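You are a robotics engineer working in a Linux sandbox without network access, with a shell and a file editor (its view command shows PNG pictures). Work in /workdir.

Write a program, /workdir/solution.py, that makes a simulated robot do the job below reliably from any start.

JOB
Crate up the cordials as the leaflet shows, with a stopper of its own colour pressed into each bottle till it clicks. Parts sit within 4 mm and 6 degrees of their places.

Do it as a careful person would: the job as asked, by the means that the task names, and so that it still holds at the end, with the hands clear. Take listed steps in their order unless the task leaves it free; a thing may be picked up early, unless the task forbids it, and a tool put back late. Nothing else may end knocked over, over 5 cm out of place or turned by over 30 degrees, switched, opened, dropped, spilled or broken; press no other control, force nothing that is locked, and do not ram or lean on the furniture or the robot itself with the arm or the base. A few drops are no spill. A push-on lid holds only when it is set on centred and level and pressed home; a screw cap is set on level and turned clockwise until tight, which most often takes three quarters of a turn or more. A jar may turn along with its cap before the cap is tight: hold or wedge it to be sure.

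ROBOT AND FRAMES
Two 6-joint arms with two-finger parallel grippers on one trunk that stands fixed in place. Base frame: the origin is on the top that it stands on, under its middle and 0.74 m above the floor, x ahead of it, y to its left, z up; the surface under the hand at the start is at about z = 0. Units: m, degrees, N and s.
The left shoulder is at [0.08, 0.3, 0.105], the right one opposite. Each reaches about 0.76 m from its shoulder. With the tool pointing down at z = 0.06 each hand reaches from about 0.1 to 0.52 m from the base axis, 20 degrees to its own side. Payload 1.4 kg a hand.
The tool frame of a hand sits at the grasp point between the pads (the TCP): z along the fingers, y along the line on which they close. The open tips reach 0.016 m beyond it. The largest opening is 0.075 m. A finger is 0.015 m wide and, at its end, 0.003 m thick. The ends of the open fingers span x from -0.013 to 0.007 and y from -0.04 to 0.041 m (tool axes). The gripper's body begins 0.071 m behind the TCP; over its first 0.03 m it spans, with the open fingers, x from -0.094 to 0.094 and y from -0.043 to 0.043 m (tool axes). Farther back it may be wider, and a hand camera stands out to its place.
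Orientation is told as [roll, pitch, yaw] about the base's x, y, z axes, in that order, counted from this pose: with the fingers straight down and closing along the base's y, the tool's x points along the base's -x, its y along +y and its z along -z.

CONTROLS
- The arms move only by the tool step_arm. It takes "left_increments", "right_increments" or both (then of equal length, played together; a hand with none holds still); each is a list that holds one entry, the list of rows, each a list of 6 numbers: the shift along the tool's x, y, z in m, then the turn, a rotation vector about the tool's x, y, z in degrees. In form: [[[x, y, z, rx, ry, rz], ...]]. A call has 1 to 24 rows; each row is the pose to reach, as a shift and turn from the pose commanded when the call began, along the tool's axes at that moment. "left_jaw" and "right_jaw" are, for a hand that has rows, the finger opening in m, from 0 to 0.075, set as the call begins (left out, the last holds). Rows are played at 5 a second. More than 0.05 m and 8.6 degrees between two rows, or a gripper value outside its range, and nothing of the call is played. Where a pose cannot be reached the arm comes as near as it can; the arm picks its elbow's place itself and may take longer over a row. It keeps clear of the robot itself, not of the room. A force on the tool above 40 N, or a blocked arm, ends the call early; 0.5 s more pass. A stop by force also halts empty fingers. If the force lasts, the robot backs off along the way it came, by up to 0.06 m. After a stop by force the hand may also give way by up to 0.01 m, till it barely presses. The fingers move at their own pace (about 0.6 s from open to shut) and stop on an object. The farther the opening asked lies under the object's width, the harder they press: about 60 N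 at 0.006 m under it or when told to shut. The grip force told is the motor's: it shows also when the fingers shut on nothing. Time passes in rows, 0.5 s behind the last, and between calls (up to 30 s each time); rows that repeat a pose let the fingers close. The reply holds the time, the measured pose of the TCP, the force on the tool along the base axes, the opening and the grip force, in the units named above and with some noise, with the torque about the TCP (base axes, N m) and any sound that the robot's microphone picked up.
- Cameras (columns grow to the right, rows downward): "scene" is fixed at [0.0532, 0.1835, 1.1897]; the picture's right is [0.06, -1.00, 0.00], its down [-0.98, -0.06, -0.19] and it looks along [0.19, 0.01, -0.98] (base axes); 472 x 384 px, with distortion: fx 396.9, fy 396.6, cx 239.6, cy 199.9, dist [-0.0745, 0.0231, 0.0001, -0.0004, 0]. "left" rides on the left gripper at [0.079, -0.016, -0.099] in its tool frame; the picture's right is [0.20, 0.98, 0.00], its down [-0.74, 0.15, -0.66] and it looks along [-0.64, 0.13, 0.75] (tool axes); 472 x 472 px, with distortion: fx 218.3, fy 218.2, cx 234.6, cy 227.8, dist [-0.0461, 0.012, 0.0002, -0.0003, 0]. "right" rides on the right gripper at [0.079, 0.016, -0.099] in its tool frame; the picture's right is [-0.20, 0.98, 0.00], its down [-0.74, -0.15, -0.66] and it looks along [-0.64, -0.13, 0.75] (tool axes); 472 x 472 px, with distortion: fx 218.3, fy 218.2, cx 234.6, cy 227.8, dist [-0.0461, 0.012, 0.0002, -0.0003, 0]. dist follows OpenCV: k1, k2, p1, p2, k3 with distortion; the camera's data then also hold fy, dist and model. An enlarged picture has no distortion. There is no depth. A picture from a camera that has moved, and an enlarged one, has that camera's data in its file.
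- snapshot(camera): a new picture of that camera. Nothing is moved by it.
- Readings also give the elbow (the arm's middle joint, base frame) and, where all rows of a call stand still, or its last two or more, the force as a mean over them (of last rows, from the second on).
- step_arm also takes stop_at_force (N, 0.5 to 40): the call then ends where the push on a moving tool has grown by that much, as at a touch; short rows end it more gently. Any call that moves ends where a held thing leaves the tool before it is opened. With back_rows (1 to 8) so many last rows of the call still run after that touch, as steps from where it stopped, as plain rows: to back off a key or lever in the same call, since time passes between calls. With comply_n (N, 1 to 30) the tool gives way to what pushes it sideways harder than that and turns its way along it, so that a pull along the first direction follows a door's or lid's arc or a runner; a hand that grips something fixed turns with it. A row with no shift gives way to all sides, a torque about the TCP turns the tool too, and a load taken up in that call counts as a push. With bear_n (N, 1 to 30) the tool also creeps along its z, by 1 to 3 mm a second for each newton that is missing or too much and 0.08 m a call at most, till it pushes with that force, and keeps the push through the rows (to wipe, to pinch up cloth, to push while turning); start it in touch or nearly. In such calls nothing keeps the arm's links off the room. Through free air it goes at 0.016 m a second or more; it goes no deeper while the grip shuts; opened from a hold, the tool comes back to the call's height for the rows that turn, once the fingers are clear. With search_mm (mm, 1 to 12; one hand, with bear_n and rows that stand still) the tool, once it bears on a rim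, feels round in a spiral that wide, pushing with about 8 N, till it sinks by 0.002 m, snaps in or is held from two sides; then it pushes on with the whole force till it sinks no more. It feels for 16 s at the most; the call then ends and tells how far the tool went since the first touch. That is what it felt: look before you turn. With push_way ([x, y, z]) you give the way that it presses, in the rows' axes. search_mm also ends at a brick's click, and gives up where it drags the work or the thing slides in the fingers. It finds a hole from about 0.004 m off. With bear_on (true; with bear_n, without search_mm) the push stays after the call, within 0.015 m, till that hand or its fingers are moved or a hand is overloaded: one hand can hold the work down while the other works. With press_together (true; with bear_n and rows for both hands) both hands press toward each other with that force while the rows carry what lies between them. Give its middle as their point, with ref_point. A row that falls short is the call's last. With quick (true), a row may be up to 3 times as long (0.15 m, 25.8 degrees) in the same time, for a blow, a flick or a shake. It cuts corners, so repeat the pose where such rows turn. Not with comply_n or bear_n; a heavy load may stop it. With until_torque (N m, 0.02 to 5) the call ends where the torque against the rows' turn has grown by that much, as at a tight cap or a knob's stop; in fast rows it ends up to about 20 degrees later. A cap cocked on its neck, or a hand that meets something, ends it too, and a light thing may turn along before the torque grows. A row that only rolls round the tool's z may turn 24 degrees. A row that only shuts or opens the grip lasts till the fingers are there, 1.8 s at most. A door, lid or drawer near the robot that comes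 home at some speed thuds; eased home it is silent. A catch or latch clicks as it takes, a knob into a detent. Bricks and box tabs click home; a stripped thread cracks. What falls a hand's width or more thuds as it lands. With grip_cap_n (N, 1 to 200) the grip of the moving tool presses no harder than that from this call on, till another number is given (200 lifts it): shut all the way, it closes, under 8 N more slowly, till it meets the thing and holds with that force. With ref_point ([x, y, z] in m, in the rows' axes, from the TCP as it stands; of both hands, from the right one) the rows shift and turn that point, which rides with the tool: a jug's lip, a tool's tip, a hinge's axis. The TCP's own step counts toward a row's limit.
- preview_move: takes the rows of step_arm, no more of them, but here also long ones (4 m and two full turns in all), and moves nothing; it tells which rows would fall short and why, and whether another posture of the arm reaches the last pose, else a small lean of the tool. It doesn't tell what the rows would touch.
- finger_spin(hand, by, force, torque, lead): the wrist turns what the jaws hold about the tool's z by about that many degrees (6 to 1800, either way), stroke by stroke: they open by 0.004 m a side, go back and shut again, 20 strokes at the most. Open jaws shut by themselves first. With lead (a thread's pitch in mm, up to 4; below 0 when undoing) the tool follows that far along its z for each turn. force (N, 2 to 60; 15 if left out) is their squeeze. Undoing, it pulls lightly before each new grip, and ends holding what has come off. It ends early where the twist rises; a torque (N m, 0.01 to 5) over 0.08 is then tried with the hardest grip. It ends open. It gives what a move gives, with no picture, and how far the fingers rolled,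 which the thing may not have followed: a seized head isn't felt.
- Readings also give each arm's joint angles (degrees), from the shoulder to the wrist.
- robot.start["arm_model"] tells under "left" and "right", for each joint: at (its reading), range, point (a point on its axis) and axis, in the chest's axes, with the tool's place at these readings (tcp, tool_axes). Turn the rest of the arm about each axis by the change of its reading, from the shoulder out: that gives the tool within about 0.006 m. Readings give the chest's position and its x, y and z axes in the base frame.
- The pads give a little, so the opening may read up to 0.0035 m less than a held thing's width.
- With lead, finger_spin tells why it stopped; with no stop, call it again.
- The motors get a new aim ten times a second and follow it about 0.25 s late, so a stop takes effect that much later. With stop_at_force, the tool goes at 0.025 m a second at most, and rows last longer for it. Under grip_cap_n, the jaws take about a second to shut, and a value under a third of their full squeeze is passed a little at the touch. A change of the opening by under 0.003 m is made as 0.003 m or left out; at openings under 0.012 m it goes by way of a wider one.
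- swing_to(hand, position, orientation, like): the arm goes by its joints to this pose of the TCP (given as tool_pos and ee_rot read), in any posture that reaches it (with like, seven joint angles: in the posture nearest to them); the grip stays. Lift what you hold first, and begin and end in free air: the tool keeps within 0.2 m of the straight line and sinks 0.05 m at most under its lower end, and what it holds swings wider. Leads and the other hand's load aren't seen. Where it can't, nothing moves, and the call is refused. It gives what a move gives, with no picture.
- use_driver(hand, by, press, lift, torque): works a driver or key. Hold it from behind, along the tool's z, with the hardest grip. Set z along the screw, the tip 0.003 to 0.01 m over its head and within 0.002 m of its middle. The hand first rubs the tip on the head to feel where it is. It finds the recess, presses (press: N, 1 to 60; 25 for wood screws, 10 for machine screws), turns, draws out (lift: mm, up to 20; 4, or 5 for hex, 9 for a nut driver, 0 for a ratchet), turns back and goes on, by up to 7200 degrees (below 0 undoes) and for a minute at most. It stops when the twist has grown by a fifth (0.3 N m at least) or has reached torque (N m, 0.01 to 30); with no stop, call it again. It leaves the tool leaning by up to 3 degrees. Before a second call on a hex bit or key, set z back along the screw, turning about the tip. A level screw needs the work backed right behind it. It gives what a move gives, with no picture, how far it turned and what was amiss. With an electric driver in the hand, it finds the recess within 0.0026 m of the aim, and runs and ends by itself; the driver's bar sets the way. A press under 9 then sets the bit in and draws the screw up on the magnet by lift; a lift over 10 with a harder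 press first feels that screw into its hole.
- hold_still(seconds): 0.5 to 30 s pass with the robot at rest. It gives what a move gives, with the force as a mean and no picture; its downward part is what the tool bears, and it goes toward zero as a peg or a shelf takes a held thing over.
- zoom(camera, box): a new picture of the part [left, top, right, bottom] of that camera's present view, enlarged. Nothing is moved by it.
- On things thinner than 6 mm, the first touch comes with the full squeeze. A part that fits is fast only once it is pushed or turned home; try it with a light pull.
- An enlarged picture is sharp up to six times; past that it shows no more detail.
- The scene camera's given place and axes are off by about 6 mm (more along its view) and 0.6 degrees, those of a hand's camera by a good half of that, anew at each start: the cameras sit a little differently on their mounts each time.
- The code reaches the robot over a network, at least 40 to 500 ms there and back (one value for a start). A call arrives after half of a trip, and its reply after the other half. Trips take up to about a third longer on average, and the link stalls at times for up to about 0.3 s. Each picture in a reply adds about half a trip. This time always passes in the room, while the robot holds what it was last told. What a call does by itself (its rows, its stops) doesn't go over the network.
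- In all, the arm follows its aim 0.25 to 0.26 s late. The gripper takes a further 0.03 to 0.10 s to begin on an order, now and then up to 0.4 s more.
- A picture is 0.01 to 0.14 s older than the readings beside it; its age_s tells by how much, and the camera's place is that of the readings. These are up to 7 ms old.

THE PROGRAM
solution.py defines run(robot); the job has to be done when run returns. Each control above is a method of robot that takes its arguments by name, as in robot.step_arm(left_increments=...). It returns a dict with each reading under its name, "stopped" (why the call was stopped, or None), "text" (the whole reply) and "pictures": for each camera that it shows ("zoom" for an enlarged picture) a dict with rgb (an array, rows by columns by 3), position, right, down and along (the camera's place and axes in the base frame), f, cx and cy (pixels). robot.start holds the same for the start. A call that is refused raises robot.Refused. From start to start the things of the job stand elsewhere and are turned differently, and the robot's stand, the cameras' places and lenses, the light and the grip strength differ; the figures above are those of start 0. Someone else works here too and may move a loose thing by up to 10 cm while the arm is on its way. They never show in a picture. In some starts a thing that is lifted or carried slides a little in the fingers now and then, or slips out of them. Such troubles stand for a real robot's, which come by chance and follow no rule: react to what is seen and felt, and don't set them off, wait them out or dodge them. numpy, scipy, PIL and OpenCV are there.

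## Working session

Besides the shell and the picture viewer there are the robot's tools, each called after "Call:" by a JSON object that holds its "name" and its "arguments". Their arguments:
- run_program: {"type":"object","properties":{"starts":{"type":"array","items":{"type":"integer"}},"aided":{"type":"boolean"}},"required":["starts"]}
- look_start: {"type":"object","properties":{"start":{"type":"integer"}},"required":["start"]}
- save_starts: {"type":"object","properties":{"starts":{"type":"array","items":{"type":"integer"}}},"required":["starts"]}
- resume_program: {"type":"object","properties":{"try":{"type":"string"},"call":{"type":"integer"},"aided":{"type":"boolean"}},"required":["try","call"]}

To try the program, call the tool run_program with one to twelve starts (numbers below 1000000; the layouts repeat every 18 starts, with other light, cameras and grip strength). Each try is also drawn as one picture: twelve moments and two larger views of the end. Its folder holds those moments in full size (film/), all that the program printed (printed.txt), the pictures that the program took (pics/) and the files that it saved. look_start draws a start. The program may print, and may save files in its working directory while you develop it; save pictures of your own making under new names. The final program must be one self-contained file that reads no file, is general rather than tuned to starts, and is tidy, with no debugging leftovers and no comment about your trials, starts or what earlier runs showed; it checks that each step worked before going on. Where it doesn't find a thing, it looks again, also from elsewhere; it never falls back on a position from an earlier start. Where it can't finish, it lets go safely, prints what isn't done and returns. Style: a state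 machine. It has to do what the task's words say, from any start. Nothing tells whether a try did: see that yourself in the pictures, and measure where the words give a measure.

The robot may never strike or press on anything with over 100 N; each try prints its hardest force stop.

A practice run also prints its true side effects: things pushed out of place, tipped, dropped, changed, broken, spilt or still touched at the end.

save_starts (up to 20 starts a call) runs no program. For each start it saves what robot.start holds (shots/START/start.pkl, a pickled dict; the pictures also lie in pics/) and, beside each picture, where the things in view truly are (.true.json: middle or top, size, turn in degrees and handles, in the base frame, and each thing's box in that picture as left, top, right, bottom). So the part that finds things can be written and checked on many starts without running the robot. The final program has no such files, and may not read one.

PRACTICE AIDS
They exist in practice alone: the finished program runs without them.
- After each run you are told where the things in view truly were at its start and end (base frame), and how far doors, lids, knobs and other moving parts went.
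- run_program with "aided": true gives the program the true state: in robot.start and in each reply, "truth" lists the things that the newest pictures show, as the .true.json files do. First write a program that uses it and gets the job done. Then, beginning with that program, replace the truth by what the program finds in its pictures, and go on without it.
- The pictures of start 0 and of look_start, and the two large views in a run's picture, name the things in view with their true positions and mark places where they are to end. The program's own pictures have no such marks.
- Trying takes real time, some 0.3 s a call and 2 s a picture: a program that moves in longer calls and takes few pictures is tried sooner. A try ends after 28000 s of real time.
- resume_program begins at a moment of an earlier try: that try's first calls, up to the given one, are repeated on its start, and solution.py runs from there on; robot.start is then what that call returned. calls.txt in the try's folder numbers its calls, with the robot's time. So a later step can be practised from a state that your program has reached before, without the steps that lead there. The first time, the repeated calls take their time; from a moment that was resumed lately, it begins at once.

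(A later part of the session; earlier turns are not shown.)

```bash
cd /workdir; ls src; wc -l src/*.py; cat src/look.py
```

```text
belief.py
geom.py
job.py
kin.py
kin0.py
lab.py
look.py
plan.py
rig.py
shapes.py
space.py
survey.py
vision.py
   204 src/belief.py
   140 src/geom.py
   469 src/job.py
   114 src/kin.py
    33 src/kin0.py
    17 src/lab.py
   352 src/look.py
   197 src/plan.py
   226 src/rig.py
   302 src/shapes.py
   142 src/space.py
   354 src/survey.py
   219 src/vision.py
  2769 total
from survey import *

# ---------------------------------------------------------------- getting about and looking

HOME = np.radians([0, -15, -25, -15, 0, 0])
ABOVE_BOTTLES, ABOVE_ALL = 0.2, 0.29


def sample_points(thing):
    """A few points spread over a thing's outside."""
    corners = np.concatenate([solid.corners for solid in thing.shape.solids])
    return apply(thing.pose, corners[::max(len(corners) // 12, 1)])


def trust_in(thing, fits):
    """The trust in each sample of a thing and of what rides on it (of all things, for None) in some fits."""
    outlines = [outline for fit in fits for part, outline in fit.items() if thing is None or part.rides_on(thing)]
    return np.concatenate([outline.trust for outline in outlines] + [[0]])


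def merit_of(trust):
    return (trust - 0.25).sum()


def clearly_better(trust, other):
    return merit_of(trust) > max(1.2 * merit_of(other), 0) + 3


def misfits(thing, fits, least):
    """Whether much of a thing is in sight, and yet its edges are not where they should be."""
    trust = trust_in(thing, fits)
    return len(trust) > 40 and trust.mean() < least


class Pilot:
    """Takes the arms from place to place through free air."""

    def __init__(self, rig):
        self.rig = rig

    def space(self, arm, floor=0.0, robot_balls=None):
        things = [thing for thing in self.rig.known() if not (arm.load and thing.rides_on(arm.load))]
        robot_balls = np.r_[self.rig.stand_balls(), self.rig.other(arm).balls()] if robot_balls is None else robot_balls
        return Space(arm, things, robot_balls, self.rig.FAR_X, floor)

    def ascent(self, arm, q, height):
        """Postures from q straight up, the tool leaning out as far as it must, till the hand is above a height."""
        space, T, path, extra = self.space(arm), forward(arm.foot.value, q), [q], 0.0
        while (arm_balls(link_frames(space.foot, path[-1]), arm.on_tool())[BASE_COUNT:] @ [0, 0, 1, -1]).min() < height:
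            T, leans = lifted(T, 0.02), extra + np.arange(0, 14) * DEG
            Q = space.solve(pose(T[:3, 3]) @ turn(2, q[0]) @ turn(1, -leans) @ turn(2, -q[0]) @ pose(R=T[:3, :3]))
            if np.isnan(Q).all():
                break
            k = np.isnan(Q[:, 0]).argmin()
            extra = leans[k]
            path.append(Q[k])

    def rise(self, arm):
        """Lifts a hand clear of all that may stand on the table, before any of it is known."""
        path = self.ascent(arm, arm.joints, ABOVE_ALL)
        if len(path) > 1:
            arm.follow(path, 0.02)

    def overhead(self, arm, q):
        """A posture over q that is clear of the bottles, as far as there is room."""
        path = self.ascent(arm, q, ABOVE_BOTTLES)
        room = self.space(arm).clearance(path, arm.on_tool())
        return path[np.flatnonzero(room >= min(room[0], 0.02))[-1]]

    def route(self, arm, q, jaw=None, floor=0.0):
        upright = arm.load.place.value[:3, :3] @ arm.load.pose[2, :3] if arm.load and self.keeps_level(arm, q) else None
        for margin, effort in ((0.025, 60), (0.014, 300), (0.009, 700))[:2 if floor else 3]:
            router = Router(self.space(arm, floor), arm.on_tool(jaw or 0.0), self.rig.rng, upright, margin)
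            path = router.route(arm.joints, q, effort)
            if path is not None:
                return path
            upright = upright if arm.load and arm.load.kind == "bottle" else None
        return None

    @staticmethod
    def keeps_level(arm, q):
        """Whether what the arm holds is to stay as it is against the vertical."""
        return forward(arm.foot.value, q)[2, :3] @ arm.pose[2, :3] > np.cos(12 * DEG)

    def go(self, arm, q, jaw=None):
        """Takes an arm to a posture. The other one steps aside where it bars the way."""
        path, other = self.route(arm, q, jaw), self.rig.other(arm)
        if path is None and other.load is None:
            aside = self.route(other, HOME + np.eye(6)[0] * SIDE[other.hand] * 50 * DEG)
            if aside is not None:
                other.follow(aside)
                path = self.route(arm, q, jaw)
        if path is None:
            raise Trouble(f"the {arm.hand} arm finds no free way")
        arm.follow(path, 0.025 if arm.load else 0.04, jaw)
        if arm.distance_to(forward(arm.foot.value, q)) > 0.02:
            arm.regain()
            raise Trouble(f"the {arm.hand} arm has not arrived")

    def climb(self, arm):
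        """Takes an empty hand straight up over the bottles, as far as there is room."""
        path = self.ascent(arm, arm.joints, ABOVE_BOTTLES)
        room = self.space(arm).clearance(path, arm.on_tool())
        path = path[:(room < min(room[0], 0.008) - 0.001).argmax() or None]
        if len(path) > 1:
            arm.follow(path, 0.04)

    def fly(self, arm, q, jaw=None):
        self.climb(arm)
        self.go(arm, q, jaw)


class Lookout:
    """Puts the cameras where they see what matters, and holds the belief against their pictures."""
    ENOUGH_FIXES = 5  # a fix is a picture from a hand that fits the known things, and so tells the errors of its arm

    def __init__(self, rig, pilot, survey):
        self.rig, self.pilot, self.survey = rig, pilot, survey
        self.fixes = dict.fromkeys(HANDS, 0)

    def high_postures(self, arm, floor, count, robot_balls=None):
        """Free postures at random."""
        Q = self.rig.rng.uniform([-115, -60, -55, -100, -50, -80], [115, 70, 45, -8, 50, 80], (count, 6)) * DEG
        Q[:, 0] = Q[:, 0] * 0.85 - 15 * DEG * SIDE[arm.hand]
        Q[:, 3] = np.clip(self.rig.rng.uniform(-75, 25, count) * DEG - Q[:, 1] - Q[:, 2], -120 * DEG, -8 * DEG)
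        space = self.pilot.space(arm, floor, robot_balls)
        return Q[(space.slack(Q) > 0) & (space.clearance(Q, hand_balls(arm.hand, OPEN)) >= space.NEAR)]

    def shade(self, arm, Q, X):
        """For each posture: which points the arm would hide from the scene camera."""
        balls = arm_balls(link_frames(arm.foot.value, Q), PALM_BALLS[::3] + [0, 0, 0, 0.025])
        return np.array([behind_balls(self.rig.scene.value[:3, 3], X, b) for b in balls])

    def sight(self, arm, Q, X, balls):
        """For each posture: how near its camera would see each point, as one over the distance."""
        lens = self.rig.lenses[arm.hand]
        own = moved_balls(inv(arm.mount.value), finger_balls(OPEN)[::2] * [1, 1, 1, 1.5])
        cameras, seen = forward(arm.foot.value, Q) @ arm.mount.value, []
        for C, Y in zip(cameras, apply(inv(cameras), X)):
            ok = (Y[:, 2] > 0.12) & lens.shows(lens.project(Y), 25)
            if ok.any():
                ok[ok] = ~behind_balls(np.zeros(3), Y[ok], own) & ~behind_balls(C[:3, 3], X[ok], balls)
            seen.append(ok / np.maximum(norm(Y), 0.25))
        return np.array(seen)

    def uncover(self, arm):
        """Moves an arm to where it hides the least from the scene camera."""
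        grid = np.meshgrid(range(-120, 121, 15), (-45, -30, -15, 0), (-40, -20, 0, 20))
        swivel, shoulder, elbow = (angles.ravel() * DEG for angles in grid)
        Q = np.c_[swivel, shoulder, elbow, np.clip(-60 * DEG - shoulder - elbow, -2, -0.15), np.zeros((len(swivel), 2))]
        Q = Q[self.pilot.space(arm, ABOVE_ALL - 0.02).clearance(Q, arm.on_tool()) > 0.025]
        if len(Q):
            hides = self.shade(arm, Q, TABLE_POINTS) @ self.survey.chances / self.survey.chances.sum()
            best = Q[np.argsort(hides + 0.01 * travel(Q - arm.joints))[:4]]
            routes = (self.pilot.route(arm, q, floor=self.floor) for q in best)
            path = next((path for path in routes if path is not None), None)
            if path is not None:
                arm.follow(path, 0.04)

    @property
    def floor(self):
        """The height over which no thing can be in the way that has not been found."""
        return (ABOVE_BOTTLES if self.survey.leaflet.found else ABOVE_ALL - 0.02) - 0.02

    def tour(self, arm, count):
        """Looks at the table from postures that are unlike each other, which also tells the errors of the arm."""
        rig, survey = self.rig, self.survey
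        Q = self.high_postures(arm, self.floor + 0.02, 4000)
        apart, balls = np.full(len(Q), 1.0), rig.other(arm).balls()
        for _ in range(count if len(Q) else 0):
            things = [thing for thing in rig.known() if thing.kind not in ("leaflet", "rack")]
            X, weights = [thing.middle for thing in things], [1 + 4 * (thing in survey.unproven) for thing in things]
            if survey.missing():
                X += list(TABLE_POINTS[rig.rng.choice(len(TABLE_POINTS), 30, p=survey.chances / survey.chances.sum())])
                weights += [0.5 if self.fixes[arm.hand] < 3 else 2] * 30
            worth = self.sight(arm, Q, np.array(X), balls) @ weights
            k = np.argmax(np.sqrt(worth / (worth.max() + 1e-9)) * apart - 0.05 * travel(Q - arm.joints))
            apart = np.minimum(apart, norm((Q - Q[k]) * [0.8, 0.8, 0.8, 0.8, 1, 0.7]))
            path = self.pilot.route(arm, Q[k], floor=self.floor)
            if path is not None:
                arm.follow(path, 0.04)
                paints = self.watch(rig.picture(arm.hand), arm.hand)
                if paints and survey.missing():
                    survey.search(paints)

    def hunt(self):
        """Looks for all that is missing, with the scene camera and with those of the free hands."""
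        survey, arms = self.survey, [arm for arm in self.rig.arms.values() if not arm.load]
        sought = set(survey.missing())
        for attempt in range(5):
            if attempt == 3:
                survey.refuted.clear()
            for step in (self.pilot.climb, self.uncover):
                for arm in arms:
                    step(arm)
            survey.search(self.watch(survey.whole_scene(), "scene"))
            for arm in arms:
                calibrated = self.fixes[arm.hand] >= self.ENOUGH_FIXES
                if not calibrated or survey.missing() or survey.unproven and attempt:
                    self.tour(arm, 3 if calibrated else 7)
            for thing in survey.loose():
                if thing.found and thing in sought and survey.likenesses(thing):
                    self.check(thing)
                if thing.flavour and thing in survey.unproven and attempt == 1:
                    survey.lose(thing)
            sought, doubted = set(survey.missing()), survey.unproven.intersection(survey.loose())
            if not sought and min(self.fixes.values()) >= self.ENOUGH_FIXES and (attempt or not doubted):
                return

    def stand_by(self, arm, busy, X, also):
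        """Posts an arm clear of the other one's busy postures, with its camera on the points X."""
        other, stand = self.rig.other(arm), self.rig.stand_balls()
        balls = arm_balls(link_frames(other.foot.value, busy), PALM_BALLS[::3] + [0, 0, 0, 0.025])
        Q = self.high_postures(arm, ABOVE_BOTTLES - 0.02, 2500, stand)
        if self.pilot.space(arm, ABOVE_BOTTLES - 0.04, stand).clearance(arm.joints[None], arm.on_tool())[0] > 0.015:
            Q = np.r_[[arm.joints], Q]
        if not len(Q):
            raise Trouble(f"the {arm.hand} arm finds no room")
        own = arm_balls(link_frames(arm.foot.value, Q), hand_balls(arm.hand, OPEN)[::4])[:, FIXED_COUNT:]
        gaps = np.min([ball_gaps(own, posed).min(1) for posed in balls], 0) + 0.015 * (travel(Q - arm.joints) < 0.001)
        Q = Q[gaps >= min(0.075, gaps.max() - 0.008)]
        rays = unit(X.mean(0) - (forward(arm.foot.value, Q) @ arm.mount.value)[:, :3, 3])
        across = norm(np.cross(rays, unit(X.mean(0) - self.rig.scene.value[:3, 3])))
        worth = np.sqrt(self.sight(arm, Q, X, balls[-1]).mean(1) / 3) * (0.4 + 0.6 * across) * (rays[:, 2] < -0.2)
        Q, worth = Q[worth >= np.sort(worth)[-80:][0]], worth[worth >= np.sort(worth)[-80:][0]]
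        worth -= self.shade(arm, Q, X).mean(1) + 0.3 * self.shade(arm, Q, also).mean(1)
        q = Q[np.argmax(worth + 0.15 * (travel(Q - arm.joints) < 0.001))]
        if travel(q - arm.joints) > 0.001:
            self.pilot.fly(arm, q, OPEN)

    def verdict(self, thing, outlines, paints):
        """Whether a view bears a thing's pose out (1), gainsays it (-1) or can't tell (0)."""
        def judged(value, low, high):
            return int(value > high) - int(value < low)

        parts, votes = [thing] if thing.flavour else self.survey.family(thing), 0
        for part in parts:
            if part.flavour:
                seen, match = paints.agreement(part, self.rig.known(), self.rig.balls())
                samples = len(outlines[part].edge) if part in outlines else 0
                edges = np.clip(3 * (outlines[part].support - 0.3), -0.4, 0.6) if samples > 25 else 0
                if seen > 0.25:
                    votes += judged(match + edges, -0.2, 0.2)
                elif part is thing and samples > 40:
                    votes += judged(edges, -0.35, 0.1)
        wood = np.concatenate([outlines[part].trust for part in parts if part in outlines and not part.flavour] + [[]])
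        return int(np.sign(votes + (2 * judged(wood.mean(), 0.3, 0.45) if len(wood) > 15 else 0)))

    def watch(self, view, camera):
        """Holds the loose things against a wide view. Returns its paints, unless the camera could not be placed."""
        rig, survey, saved = self.rig, self.survey, self.rig.belief.save()
        outlines, paints = rig.fit(view), Paints(view, rig)
        verdicts = {thing: self.verdict(thing, outlines, paints) for thing in survey.loose() if thing.found}
        if camera in HANDS and sum(verdicts.values()) < (2 if self.fixes[camera] < 3 else 0):
            rig.belief.restore(saved)
            paints = None
            if self.fixes[camera] < self.ENOUGH_FIXES:
                return None
        elif camera in HANDS:
            self.fixes[camera] += 1
            survey.unproven -= {thing for thing, verdict in verdicts.items() if verdict > 0}
        for thing, verdict in verdicts.items():
            if verdict < 0 and not survey.often_lost(thing):
                self.check(thing)
        return paints

    def check(self, thing):
        """Takes a closer look at a loose thing, and loses it where that does not bear it out."""
        verdicts = self.look([thing], [name for name in CAMERAS if self.fixes.get(name, 1)], thorough=True)[thing]
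        if min(verdicts, default=0) < 0 and sum(verdicts) < (thing in self.survey.unproven):
            self.survey.lose(thing)

    def all_in_place(self, cameras):
        """Whether the loose things still are where they were."""
        missing = len(self.survey.missing())
        for name in cameras:
            self.watch(self.rig.picture(name), name)
        return len(self.survey.missing()) == missing

    def close_views(self, things, cameras, X):
        """Enlarged views of the points X, from those cameras that would show any of the things."""
        rig, views = self.rig, []
        parts = [part for thing in things for part in self.survey.family(thing)]
        for name in cameras:
            lens = rig.lenses[name]
            ahead = X[apply(inv(lens.camera()[0]), X)[:, 2] > 0.03]
            shown = [len(Outline(lens, part, rig.known(), rig.balls()).edge) for part in parts]
            if len(ahead) and max(shown, default=0) >= 6:
                views.append(rig.picture_of(name, (ahead[:, None] + corners(*[(-0.014, 0.014)] * 3)).reshape(-1, 3)))
        return views

    def better_pose(self, thing, views, fits, thorough):
        """A pose, beyond the doubt that there was, which the views bear out clearly better; or None."""
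        trust = trust_in(thing, fits)
        guesses = [(T, 0.3) for T in self.survey.likenesses(thing)] if thorough else []
        held = thing.bearer in self.rig.arms.values()
        if held and thing.kind == "stopper" and len(views) > 1 and trust.mean() < 0.68:
            guesses += [(T, 0.2) for T in self.survey.depths(thing)]
        if held and trust.mean() < (0.5 if thing.flavour else 0.66):
            guesses += [(thing.pose, scale) for scale in (1, 1.5, 2, 3)]
            guesses += [(T, 1) for T in self.survey.slides(thing) if trust.mean() < 0.35]
        elif trust.mean() < 0.6:
            guesses += [(thing.pose, 1)]
        trials = [self.survey.trial(thing, T, scale, views) for T, scale in guesses]
        best, T = max(trials, key=lambda trial: merit_of(trial[0]), default=(trust, None))
        return T if clearly_better(best, trust) else None

    def refined_fits(self, things, views, thorough):
        """Fits the belief to some views, and tries other poses for the things that do not fit well."""
        rig = self.rig
        saved, fits = rig.belief.save(), [rig.fit(view) for view in views]
        for thing in things:
            T = self.better_pose(thing, views, fits, thorough)
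            if T is not None:
                fitted, T = rig.belief.save(), inv(thing.bearer.pose) @ T if thing.bearer else T
                rig.belief.restore(saved)
                self.survey.suppose(thing, thing.bearer.pose @ T if thing.bearer else T, 0.5)
                supposed, refits = rig.belief.save(), [rig.fit(view) for view in views]
                if merit_of(trust_in(thing, refits)) > merit_of(trust_in(thing, fits)):
                    saved, fits = supposed, refits
                else:
                    rig.belief.restore(fitted)
        return fits

    def look(self, things, cameras, X=None, thorough=False, strict=False):
        """Fits the belief to enlarged pictures of some things. Returns the verdicts on each and on what bears it.

        In a strict look it is not enough that the first thing is about there: its edges have to fit, too, or else
        nothing is learnt from the pictures.
        """
        rig, X = self.rig, np.concatenate([sample_points(thing) for thing in things]) if X is None else X
        views, first = self.close_views(things, cameras, X), things[0]
        things = list(dict.fromkeys([thing.root for thing in things] + things))
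        for thing in things:
            thing.loosen(0.15)
        saved, fits = rig.belief.save(), self.refined_fits(things, views, thorough)
        if any(misfits(thing, fits, 0.42) for thing in things):  # an arm may be farther off than was thought
            fitted = rig.belief.save()
            rig.belief.restore(saved)
            for arm in rig.arms.values():
                arm.wobble.loosen(10 * arm.WOBBLE)
            refits = self.refined_fits(things, views, thorough)
            if clearly_better(trust_in(None, refits), trust_in(None, fits)):
                fits = refits
            else:
                rig.belief.restore(fitted)
        if strict and misfits(first, fits, 0.3):
            rig.belief.restore(saved)
            return {thing: [-1] * (thing is first) for thing in things}
        paints = [Paints(view, rig) for view in views]
        return {thing: [self.verdict(thing, *shown) for shown in zip(fits, paints)] for thing in things}
```

```bash
cd /workdir; cat src/survey.py
```

```text
from rig import *

# ---------------------------------------------------------------- finding things in a view

TABLE = np.array([[0.0, 0.8], [-0.72, 0.72]])
TABLE_POINTS = corners(np.arange(0.06, 0.77, 0.03), np.arange(-0.66, 0.67, 0.03), [0.0])


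def stitched(tiles):
    """One view from enlarged parts of the same camera's picture."""
    focal = tiles[0].focal[0]
    low = np.min([-tile.centre * focal / tile.focal for tile in tiles], 0)
    high = np.max([(tile.size - 1 - tile.centre) * focal / tile.focal for tile in tiles], 0)
    width, height = (high - low).astype(int)
    rgb = np.zeros((height, width, 3), np.uint8)
    for tile in tiles:
        scale = focal / tile.focal[0]
        shift = np.c_[scale * np.eye(2), -tile.centre * scale - low]
        cv2.warpAffine(tile.rgb, shift, (width, height), rgb, cv2.INTER_LINEAR, cv2.BORDER_TRANSPARENT)
    return View({"rgb": rgb, "f": focal, "cx": -low[0], "cy": -low[1]}, tiles[0].camera)


class Cover:
    """The pixels of a view that show neither the robot nor a thing that was struck out."""

    def __init__(self, view, balls):
        self.view, self.back = view, inv(view.camera()[0])
        self.open = view.rgb.any(2).astype(np.uint8)
        Y = apply(self.back, balls[:, :3])
        for uv, y, radius in zip(view.project(Y), Y, balls[:, 3]):
            if y[2] > max(radius, 0.4 * norm(y)):
                size = view.focal[0] * (radius + 0.004) * norm(y) / y[2] ** 2
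                cv2.circle(self.open, (int(uv[0]), int(uv[1])), int(size), 0, -1)

    def strike(self, thing, grown=0.004):
        for solid in thing.shape.solids:
            Y = apply(self.back @ thing.pose, solid.corners + grown * unit(solid.corners - solid.corners.mean(0)))
            Y = Y[Y[:, 2] > 0.02]
            if len(Y) > 2:
                uv = np.clip(self.view.project(Y), -5000, 5000).astype(np.int32)
                cv2.fillConvexPoly(self.open, cv2.convexHull(uv), 0)

    def at(self, image, uv):
        u, v = np.moveaxis(np.clip(uv + 0.5, 0, self.view.size - 1).astype(int), -1, 0)
        return image[v, u]

    def sample(self, image, uv):
        """Values of an image at the pixels uv; zero where these are covered or outside."""
        return self.at(image, uv) * self.at(self.open, uv) * self.view.shows(uv)


class Paints(Cover):
    """Finds bottles and stoppers by their colours, which are told against that of the table's wood."""

    def __init__(self, view, rig):
        super().__init__(view, rig.balls())
        log = cv2.GaussianBlur(np.log(view.rgb.astype(np.float32) + 10), (0, 0), 0.8)
        Y = apply(self.back, TABLE_POINTS)
        uv = view.project(Y[Y[:, 2] > 0.05])
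        uv = uv[self.sample(self.open, uv) > 0].astype(int)
        wood = np.r_[rig.woods.get(view.camera, np.zeros((0, 3))), log[uv[:, 1], uv[:, 0]]][:6000]
        rig.woods[view.camera] = wood
        red, green, blue = np.moveaxis(log - np.float32(np.median(wood if len(wood) else log[0], 0)), -1, 0)
        yellow = (green - blue) - 1.3 * (red - green)
        reddish = np.minimum(-yellow - 0.42, red - green) + 0.35 * np.maximum(red, 0)
        dark, purple = -0.53 - red + 0.7 * (blue - green), blue - 1.7 * red - 0.6
        white = np.minimum(np.minimum(blue - red - 0.22, red + 0.7), 0.35 - np.abs(yellow))
        tests = {"apple bottle": [yellow - 0.3], "apple stopper": [yellow - 0.3],
                 "plum bottle": [reddish, dark], "plum stopper": [reddish, dark, purple + 0.1],
                 "rhubarb bottle": [reddish, 0.12 - dark], "white": [white],
                 "rhubarb stopper": [reddish, np.maximum(0.12 - dark, 0), 0.1 - purple]}
        self.maps = {name: np.clip(np.maximum(np.min(values, 0), np.minimum(white, 0)) / 0.1, -1, 1)
                     for name, values in tests.items()}

    def judge(self, thing, poses):
        """For each pose: the area of the thing's paint that the view bears out, and the area that should show."""
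        patches, M = thing.shape.patches, self.back @ poses
        Y = apply(M, patches[:, :3])
        normals = patches[:, 3:6] @ np.swapaxes(M[:, :3, :3], 1, 2)
        areas = np.maximum(-(normals * unit(Y)).sum(-1), 0) * (Y[..., 2] > 0.03) + 1e-12
        uv, colour, whole = self.view.project(Y), self.maps[thing.name], areas.sum(1)
        values = np.where(patches[:, 6] > 0, self.sample(self.maps["white"], uv), self.sample(colour, uv))
        middle = np.einsum("np,npi->ni", areas, uv) / whole[:, None]
        scatter = np.einsum("np,npi,npj->nij", areas / whole[:, None], uv - middle[:, None], uv - middle[:, None])
        ring = circle(3.2, 0, np.arange(12) * np.pi / 6)[:, :2]
        halo = middle[:, None] + ring @ np.swapaxes(np.linalg.cholesky(scatter + 0.1 * np.eye(2)), 1, 2)
        spill = np.maximum(2 * self.sample(colour, halo), self.sample(self.maps["white"], halo) / 2).clip(0).mean(1)
        return (areas * values).sum(1) - spill * whole, whole

    def agreement(self, thing, things, balls):
        """The share of a thing's paint that is in sight, and how far that part matches, from -1 to 1."""
        patches, eye = thing.shape.patches, inv(self.back)[:3, 3]
        X = apply(thing.pose, patches[:, :3])
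        normals = patches[:, 3:6] @ thing.pose[:3, :3].T
        areas = np.maximum((normals * unit(eye - X)).sum(1), 0)
        uv = self.view.project(apply(self.back, X))
        others = [other for other in things if other is not thing]
        seen = areas * ~hidden(eye, X, others, balls) * self.view.clear(apply(self.back, X))
        values = np.where(patches[:, 6] > 0, *(self.at(self.maps[paint], uv) for paint in ("white", thing.name)))
        lit = seen * (0.4 + np.maximum(normals[:, 2], 0))
        return seen.sum() / areas.sum(), lit @ values / (lit.sum() + 1e-12)

    def search(self, thing, rest, rng):
        """The best pose for a thing that rests in this way, with the two areas for it."""
        v, u = np.nonzero((self.maps[thing.name] > 0.5) & (self.open > 0))
        count, lying = 900, rest[2, 2] ** 2 < 0.99
        if len(u) < 12:
            return None
        pick, eye = rng.integers(len(u), size=count), inv(self.back)[:3, 3]
        rays, yaws = self.view.rays(np.c_[u[pick], v[pick]]), rng.uniform(-np.pi, np.pi, count) * lying
        points = apply(rest, rng.choice(thing.shape.patches[thing.shape.patches[:, 6] == 0, :3], count))
        points = (turn(2, yaws)[:, :3, :3] @ points[..., None])[..., 0]
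        places = eye + rays * ((points[:, 2] - eye[2]) / np.minimum(rays[:, 2], -1e-3))[:, None] - points
        tries = np.c_[places[:, :2], yaws]
        for size in thing.shape.radius * np.array([0.3, 0.15, 0.08, 0.04, 0]):
            tries = tries[((tries[:, :2] > TABLE[:, 0]) & (tries[:, :2] < TABLE[:, 1])).all(1)]
            if not len(tries):
                return None
            shown, whole = self.judge(thing, flat_pose(*tries.T) @ rest)
            order = np.argsort(-shown)[:25]
            best, areas = tries[order], (shown[order[0]], whole[order[0]])
            noise = rng.normal(size=(200, 3)) * size * [1, 1, 2 * lying / thing.shape.radius]
            tries = np.r_[best, best[(len(best) * rng.random(200) ** 2).astype(int)] + noise]
        return (flat_pose(*best[0]) @ rest, *areas)


class Marks:
    """Finds a wooden thing or the leaflet by its level edges, on a map of the table for each height."""
    CELL, BINS, BORDER = 0.003, 24, 0.24

    def __init__(self, paints):
        self.paints, self.view, self.levels, self.channels = paints, paints.view, {}, {}
        self.axes = [np.arange(low - self.BORDER + 1.75 * self.CELL, high + self.BORDER + 0.01, 4 * self.CELL)
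                     for low, high in TABLE]

    def pixels(self, z):
        """Where each place of a map of half cells lies in the view, and whether it can be seen."""
        Y = apply(self.paints.back, np.stack(np.broadcast_arrays(self.axes[0][:, None], self.axes[1], z), -1))
        uv = np.where(Y[..., 2:] > 0.05, self.view.project(Y), -1e4).astype(np.float32)
        uv = cv2.resize(uv, None, fx=8, fy=8)
        return uv, cv2.erode(cv2.remap(self.paints.open, uv, None, cv2.INTER_NEAREST), np.ones((5, 5)))

    def level(self, z, change):
        if (z, change) not in self.levels:
            uv, seen = self.pixels(z)
            image = cv2.remap(self.view.log @ np.float32(change), uv, None, cv2.INTER_LINEAR)
            image = cv2.GaussianBlur(image, (0, 0), 0.7) - cv2.GaussianBlur(image, (0, 0), 3)
            self.levels[z, change] = (*np.gradient(image), seen)
        return self.levels[z, change]

    def paper(self, z):
        if z not in self.channels:
            uv, seen = self.pixels(z)
            white = cv2.blur(cv2.remap(self.paints.maps["white"], uv, None, cv2.INTER_NEAREST), (13, 13))
            self.channels[z] = np.where(seen, np.clip(white + 0.7, 0, 1), np.float32(0.3))[::2, ::2].copy()
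        return self.channels[z]

    def channel(self, z, change, way):
        """How well each place shows an edge that faces this way."""
        if not any(change):
            return np.maximum(*(self.channel(z, tuple(LIGHTER), (way + k) % self.BINS) for k in (0, self.BINS // 2)))
        if (z, change, way) not in self.channels:
            (gx, gy, seen), angle = self.level(z, change), 2 * np.pi * way / self.BINS
            c, s = np.float32([np.cos(angle), np.sin(angle)])
            slope = np.maximum(gx * c + gy * s - 1.5 * np.abs(gy * c - gx * s), 0)
            merit = np.where(seen, cv2.dilate(slope / (slope + 0.03), np.ones((3, 3))), np.float32(0.2))
            self.channels[z, change, way] = merit[::2, ::2].copy()
        return self.channels[z, change, way]

    def search(self, marks, count=4):
        """The best few poses for a set of edge samples."""
        found, pad = [], round(self.BORDER / self.CELL)
        rows, columns = ((TABLE[:, 1] - TABLE[:, 0]) / self.CELL).astype(int) - 1
        step = 0.006 / norm(marks[:, :2]).max()
        for yaw in np.arange(-np.pi, np.pi, step):
            T, total = turn(2, yaw), np.zeros((rows, columns), np.float32)
            cells = np.round(apply(T, marks[:, :3])[:, :2] / self.CELL).astype(int) + pad
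            across = apply(T, np.where(marks[:, 9:].any(1)[:, None], marks[:, 6:9], np.cross(UP, marks[:, 3:6])))
            ways = np.round(np.arctan2(across[:, 1], across[:, 0]) * self.BINS / 2 / np.pi).astype(int) % self.BINS
            for (i, j), way, mark in zip(cells, ways, marks):
                z = round(mark[2], 3)
                merit = self.channel(z, tuple(mark[9:]), way) if mark[3:6].any() else self.paper(z)
                total += merit[i:i + rows, j:j + columns]
            cell = np.unravel_index(total.argmax(), total.shape)
            found.append((total[cell] / len(marks), flat_pose(*(TABLE[:, 0] + self.CELL * np.array(cell)), yaw)))
        best = []
        for merit, T in sorted(found, key=lambda entry: -entry[0]):
            if all(np.abs(T - other).max() > 0.2 or norm((T - other)[:3, 3]) > 0.02 for _, other in best):
                best.append((merit, T))
        return best[:count]


class Survey:
    """The things of the job, and the search for those whose places are not known."""

    def __init__(self, rig):
        self.rig, belief = rig, rig.belief
        self.furniture = [Thing(belief, shape.__name__.lower(), shape()) for shape in (Leaflet, Crate, Rack, Block)]
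        self.leaflet, self.crate, self.rack = self.furniture[:3]
        self.dividers = [Thing(belief, "long divider", Divider(0.171, (-Crate.row, Crate.row), True))]
        self.dividers += [Thing(belief, "short divider", Divider(0.112, (0,), False)) for _ in range(2)]
        for divider, y in zip(self.dividers, (Rack.pitch, 0, -Rack.pitch)):
            divider.put(pose((0, y, Rack.floor)), spread([0.002, 0.0005, 0.0002], np.radians([1, 0.1, 0.3])), self.rack)
        self.bottles = [Thing(belief, "bottle", Bottle(flavour), flavour) for flavour in HUES for _ in range(2)]
        self.stoppers = [Thing(belief, "stopper", Stopper(flavour), flavour) for flavour in HUES for _ in range(2)]
        rig.things = self.furniture + self.dividers + self.bottles + self.stoppers
        self.chances = np.exp(-norm(TABLE_POINTS - [0.35, 0, 0]) ** 4 / 0.6 ** 4)
        self.unproven, self.refuted, self.losses = set(), [], []

    def loose(self):
        """The things that the job still needs and that stand on the table by themselves."""
        racked = any(divider.bearer is self.rack for divider in self.dividers)
        things = [self.crate] + [self.rack] * racked + self.bottles + self.stoppers
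        return [thing for thing in things if thing.bearer is None]

    def missing(self):
        return [thing for thing in self.loose() if not thing.found]

    def lose(self, thing):
        """Gives up the belief in a thing's pose. It is likeliest to be found near where it was."""
        self.chances += np.exp(-norm(TABLE_POINTS - thing.middle * [1, 1, 0]) ** 2 / 0.15 ** 2) + 0.05
        self.refuted += [(thing.name, thing.middle)] * (thing in self.unproven)
        self.losses.append((thing.name, thing.middle))
        self.unproven.discard(thing)
        thing.put(thing.pose, 0)
        thing.found = False

    def often_lost(self, thing):
        """Whether a thing was more than once lost from where it is, only to be found there again."""
        return sum(name == thing.name and norm(place - thing.middle) < 0.025 for name, place in self.losses) > 1

    def family(self, thing):
        """A thing and all that rides on it."""
        return [other for other in self.rig.things if other.found and other.rides_on(thing)]

    def whole_scene(self):
        """The scene camera's view of the table, put together from enlarged parts."""
        lens = self.rig.lenses["scene"]
        middles = [lens.size * (u, v) for u in (0.2, 0.5, 0.8) for v in (0.2, 0.5, 0.8)]
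        uv = lens.pixels(TABLE_POINTS)
        return stitched([self.rig.picture("scene", middle, 0.2 * lens.size[0]) for middle in middles
                         if (np.abs(uv - middle) < 0.17 * lens.size).all(1).any()])

    @staticmethod
    def suppose(thing, T, scale):
        """Takes a thing to be at a pose, with so much of the usual doubt."""
        thing.put(T, spread([0, 0, 0.0001], np.radians([0.05, 0.05, 0])), thing.bearer)
        thing.loosen(scale)

    def trial(self, thing, T, scale, views):
        """Fits a guess to some views and takes it back. Returns the trust in each sample, and the fitted pose."""
        saved, found = self.rig.belief.save(), thing.found
        self.suppose(thing, T, scale)
        trust = [outline.trust for view in views for outline in self.rig.fit(view, self.family(thing)).values()]
        T, thing.found = thing.pose, found
        self.rig.belief.restore(saved)
        return np.concatenate(trust + [[0]]), T

    @staticmethod
    def likenesses(thing):
        """Other poses in which a bottle or stopper on the table would look much the same from afar."""
        shape, T = thing.shape, thing.pose
        if thing.bearer or thing.kind != "stopper" and T[2, 2] > 0.9:
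            return []
        if thing.kind == "bottle":
            return [pose(apply(T, UP * 0.0695)) @ turn(2, np.pi) @ pose(-apply(T, UP * 0.0695)) @ T]
        head, yaws = UP * 0.022, np.arctan2(T[1, 2], T[0, 2]) + np.arange(12) * np.pi / 6
        poses = [turn(2, yaw) @ rest for rest in shape.rests for yaw in (yaws if abs(rest[2, 2]) < 0.9 else [0])]
        return [pose((apply(T, head) - apply(M, head)) * [1, 1, 0]) @ M for M in poses]

    @staticmethod
    def slides(thing):
        """Poses of a held thing after it has slid down between the pads."""
        across = thing.bearer.pose[:3, 1]
        aside = np.cross(across, UP)
        return [pose(np.cross(across, aside) * down + aside * side) @ thing.pose
                for down in (0.009, 0.018, 0.027) for side in (-0.01, 0, 0.01)]

    @staticmethod
    def depths(thing):
        """Poses of a held thing that look much the same to the camera of the hand that holds it."""
        ray = unit(thing.middle - thing.bearer.camera()[0][:3, 3])
        return [pose(ray * depth) @ thing.pose for depth in np.linspace(-0.0125, 0.0125, 10)]

    def accept(self, thing, T, view):
        """Takes a guess, which tells nothing about the camera that it was made with."""
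        covariance = self.rig.belief.covariance.copy()
        self.suppose(thing, T, 0.4)
        self.rig.fit(view, self.family(thing))
        self.rig.belief.covariance = covariance
        self.suppose(thing, thing.pose, 1)
        thing.place.loosen(spread([0.04, 0.04, 0], 0), inv(thing.pose) @ pose(thing.middle))
        self.rig.fit(view, self.family(thing), search=False)
        self.unproven.add(thing)

    def vacant(self, thing, T):
        """Whether nothing known stands where the thing's middle would be, and it was not lost from just there."""
        middle = apply(T, UP * thing.shape.height / 2)[None]
        if any(name == thing.name and norm(place - middle[0]) < 0.012 for name, place in self.refuted):
            return False
        return all(other.shape.distance(apply(inv(other.pose), middle))[0] > 0 and norm(other.middle - middle[0]) > 0.02
                   for other in self.rig.known() if other is not thing)

    def find_furniture(self, thing, paints):
        edges = thing.shape.marks(0.02)
        for divider in self.dividers:
            if divider.bearer is thing:
                M = divider.place.value
                edges += [np.c_[apply(M, e[:, :3]), e[:, 3:6] @ M[:3, :3].T, e[:, 6:9] @ M[:3, :3].T, e[:, 9:]]
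                          for e in divider.shape.marks(0.015)[::2]]
        edges = np.concatenate(edges)
        edges[:, 2] = np.round(edges[:, 2] / 0.002) * 0.002
        guesses = [T for merit, T in Marks(paints).search(edges) if merit > 0.6 and self.vacant(thing, T)]
        trials = [(self.trial(thing, T, 0.4, [paints.view])[0], T) for T in guesses]
        trials = [(trust.sum(), T) for trust, T in trials if trust.sum() > 25 and trust.mean() > 0.5]
        if trials:
            self.accept(thing, max(trials, key=lambda trial: trial[0])[1], paints.view)

    def guesses(self, thing, paints):
        """Poses in which the thing may rest, each with how much its paint and its edges speak for it."""
        for T, shown, whole in filter(None, [paints.search(thing, rest, self.rig.rng) for rest in thing.shape.rests]):
            if shown > 0.25 * whole and self.vacant(thing, T):
                fallen, support = T[2, 2] < 0.9, self.trial(thing, T, 0.4, [paints.view])[0].mean()
                yield shown * (1 - 0.15 * fallen) * np.clip(shown / whole + 3 * support - 1.3 - 0.3 * fallen, 0, 0.5), T

    def find_painted(self, things, paints):
        """Finds missing bottles or stoppers, the most telling first."""
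        best = {}
        while True:
            wanted = {thing.flavour: thing for thing in things if not thing.found}
            for flavour in sorted(wanted.keys() - best.keys()):
                guesses = self.guesses(wanted[flavour], paints)
                best[flavour] = max(guesses, key=lambda guess: guess[0], default=(0, None))
            flavour = max(wanted, key=lambda name: best[name][0], default=None)
            if flavour is None or not best[flavour][0]:
                return
            thing, T = wanted[flavour], best.pop(flavour)[1]
            if self.vacant(thing, T):
                self.accept(thing, T, paints.view)
                paints.strike(thing)

    def search(self, paints):
        """Looks for all that is missing in a view."""
        for thing in self.furniture:
            if not thing.found:
                self.find_furniture(thing, paints)
        for thing in self.rig.known():
            if thing.flavour or thing is self.leaflet:
                paints.strike(thing)
        for things in (self.bottles, self.stoppers):
            self.find_painted(things, paints)
        Y = apply(paints.back, TABLE_POINTS)
        seen = (Y[:, 2] > 0.05) & (paints.sample(paints.open, paints.view.project(Y)) > 0)
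        self.chances[seen] *= 0.4
```

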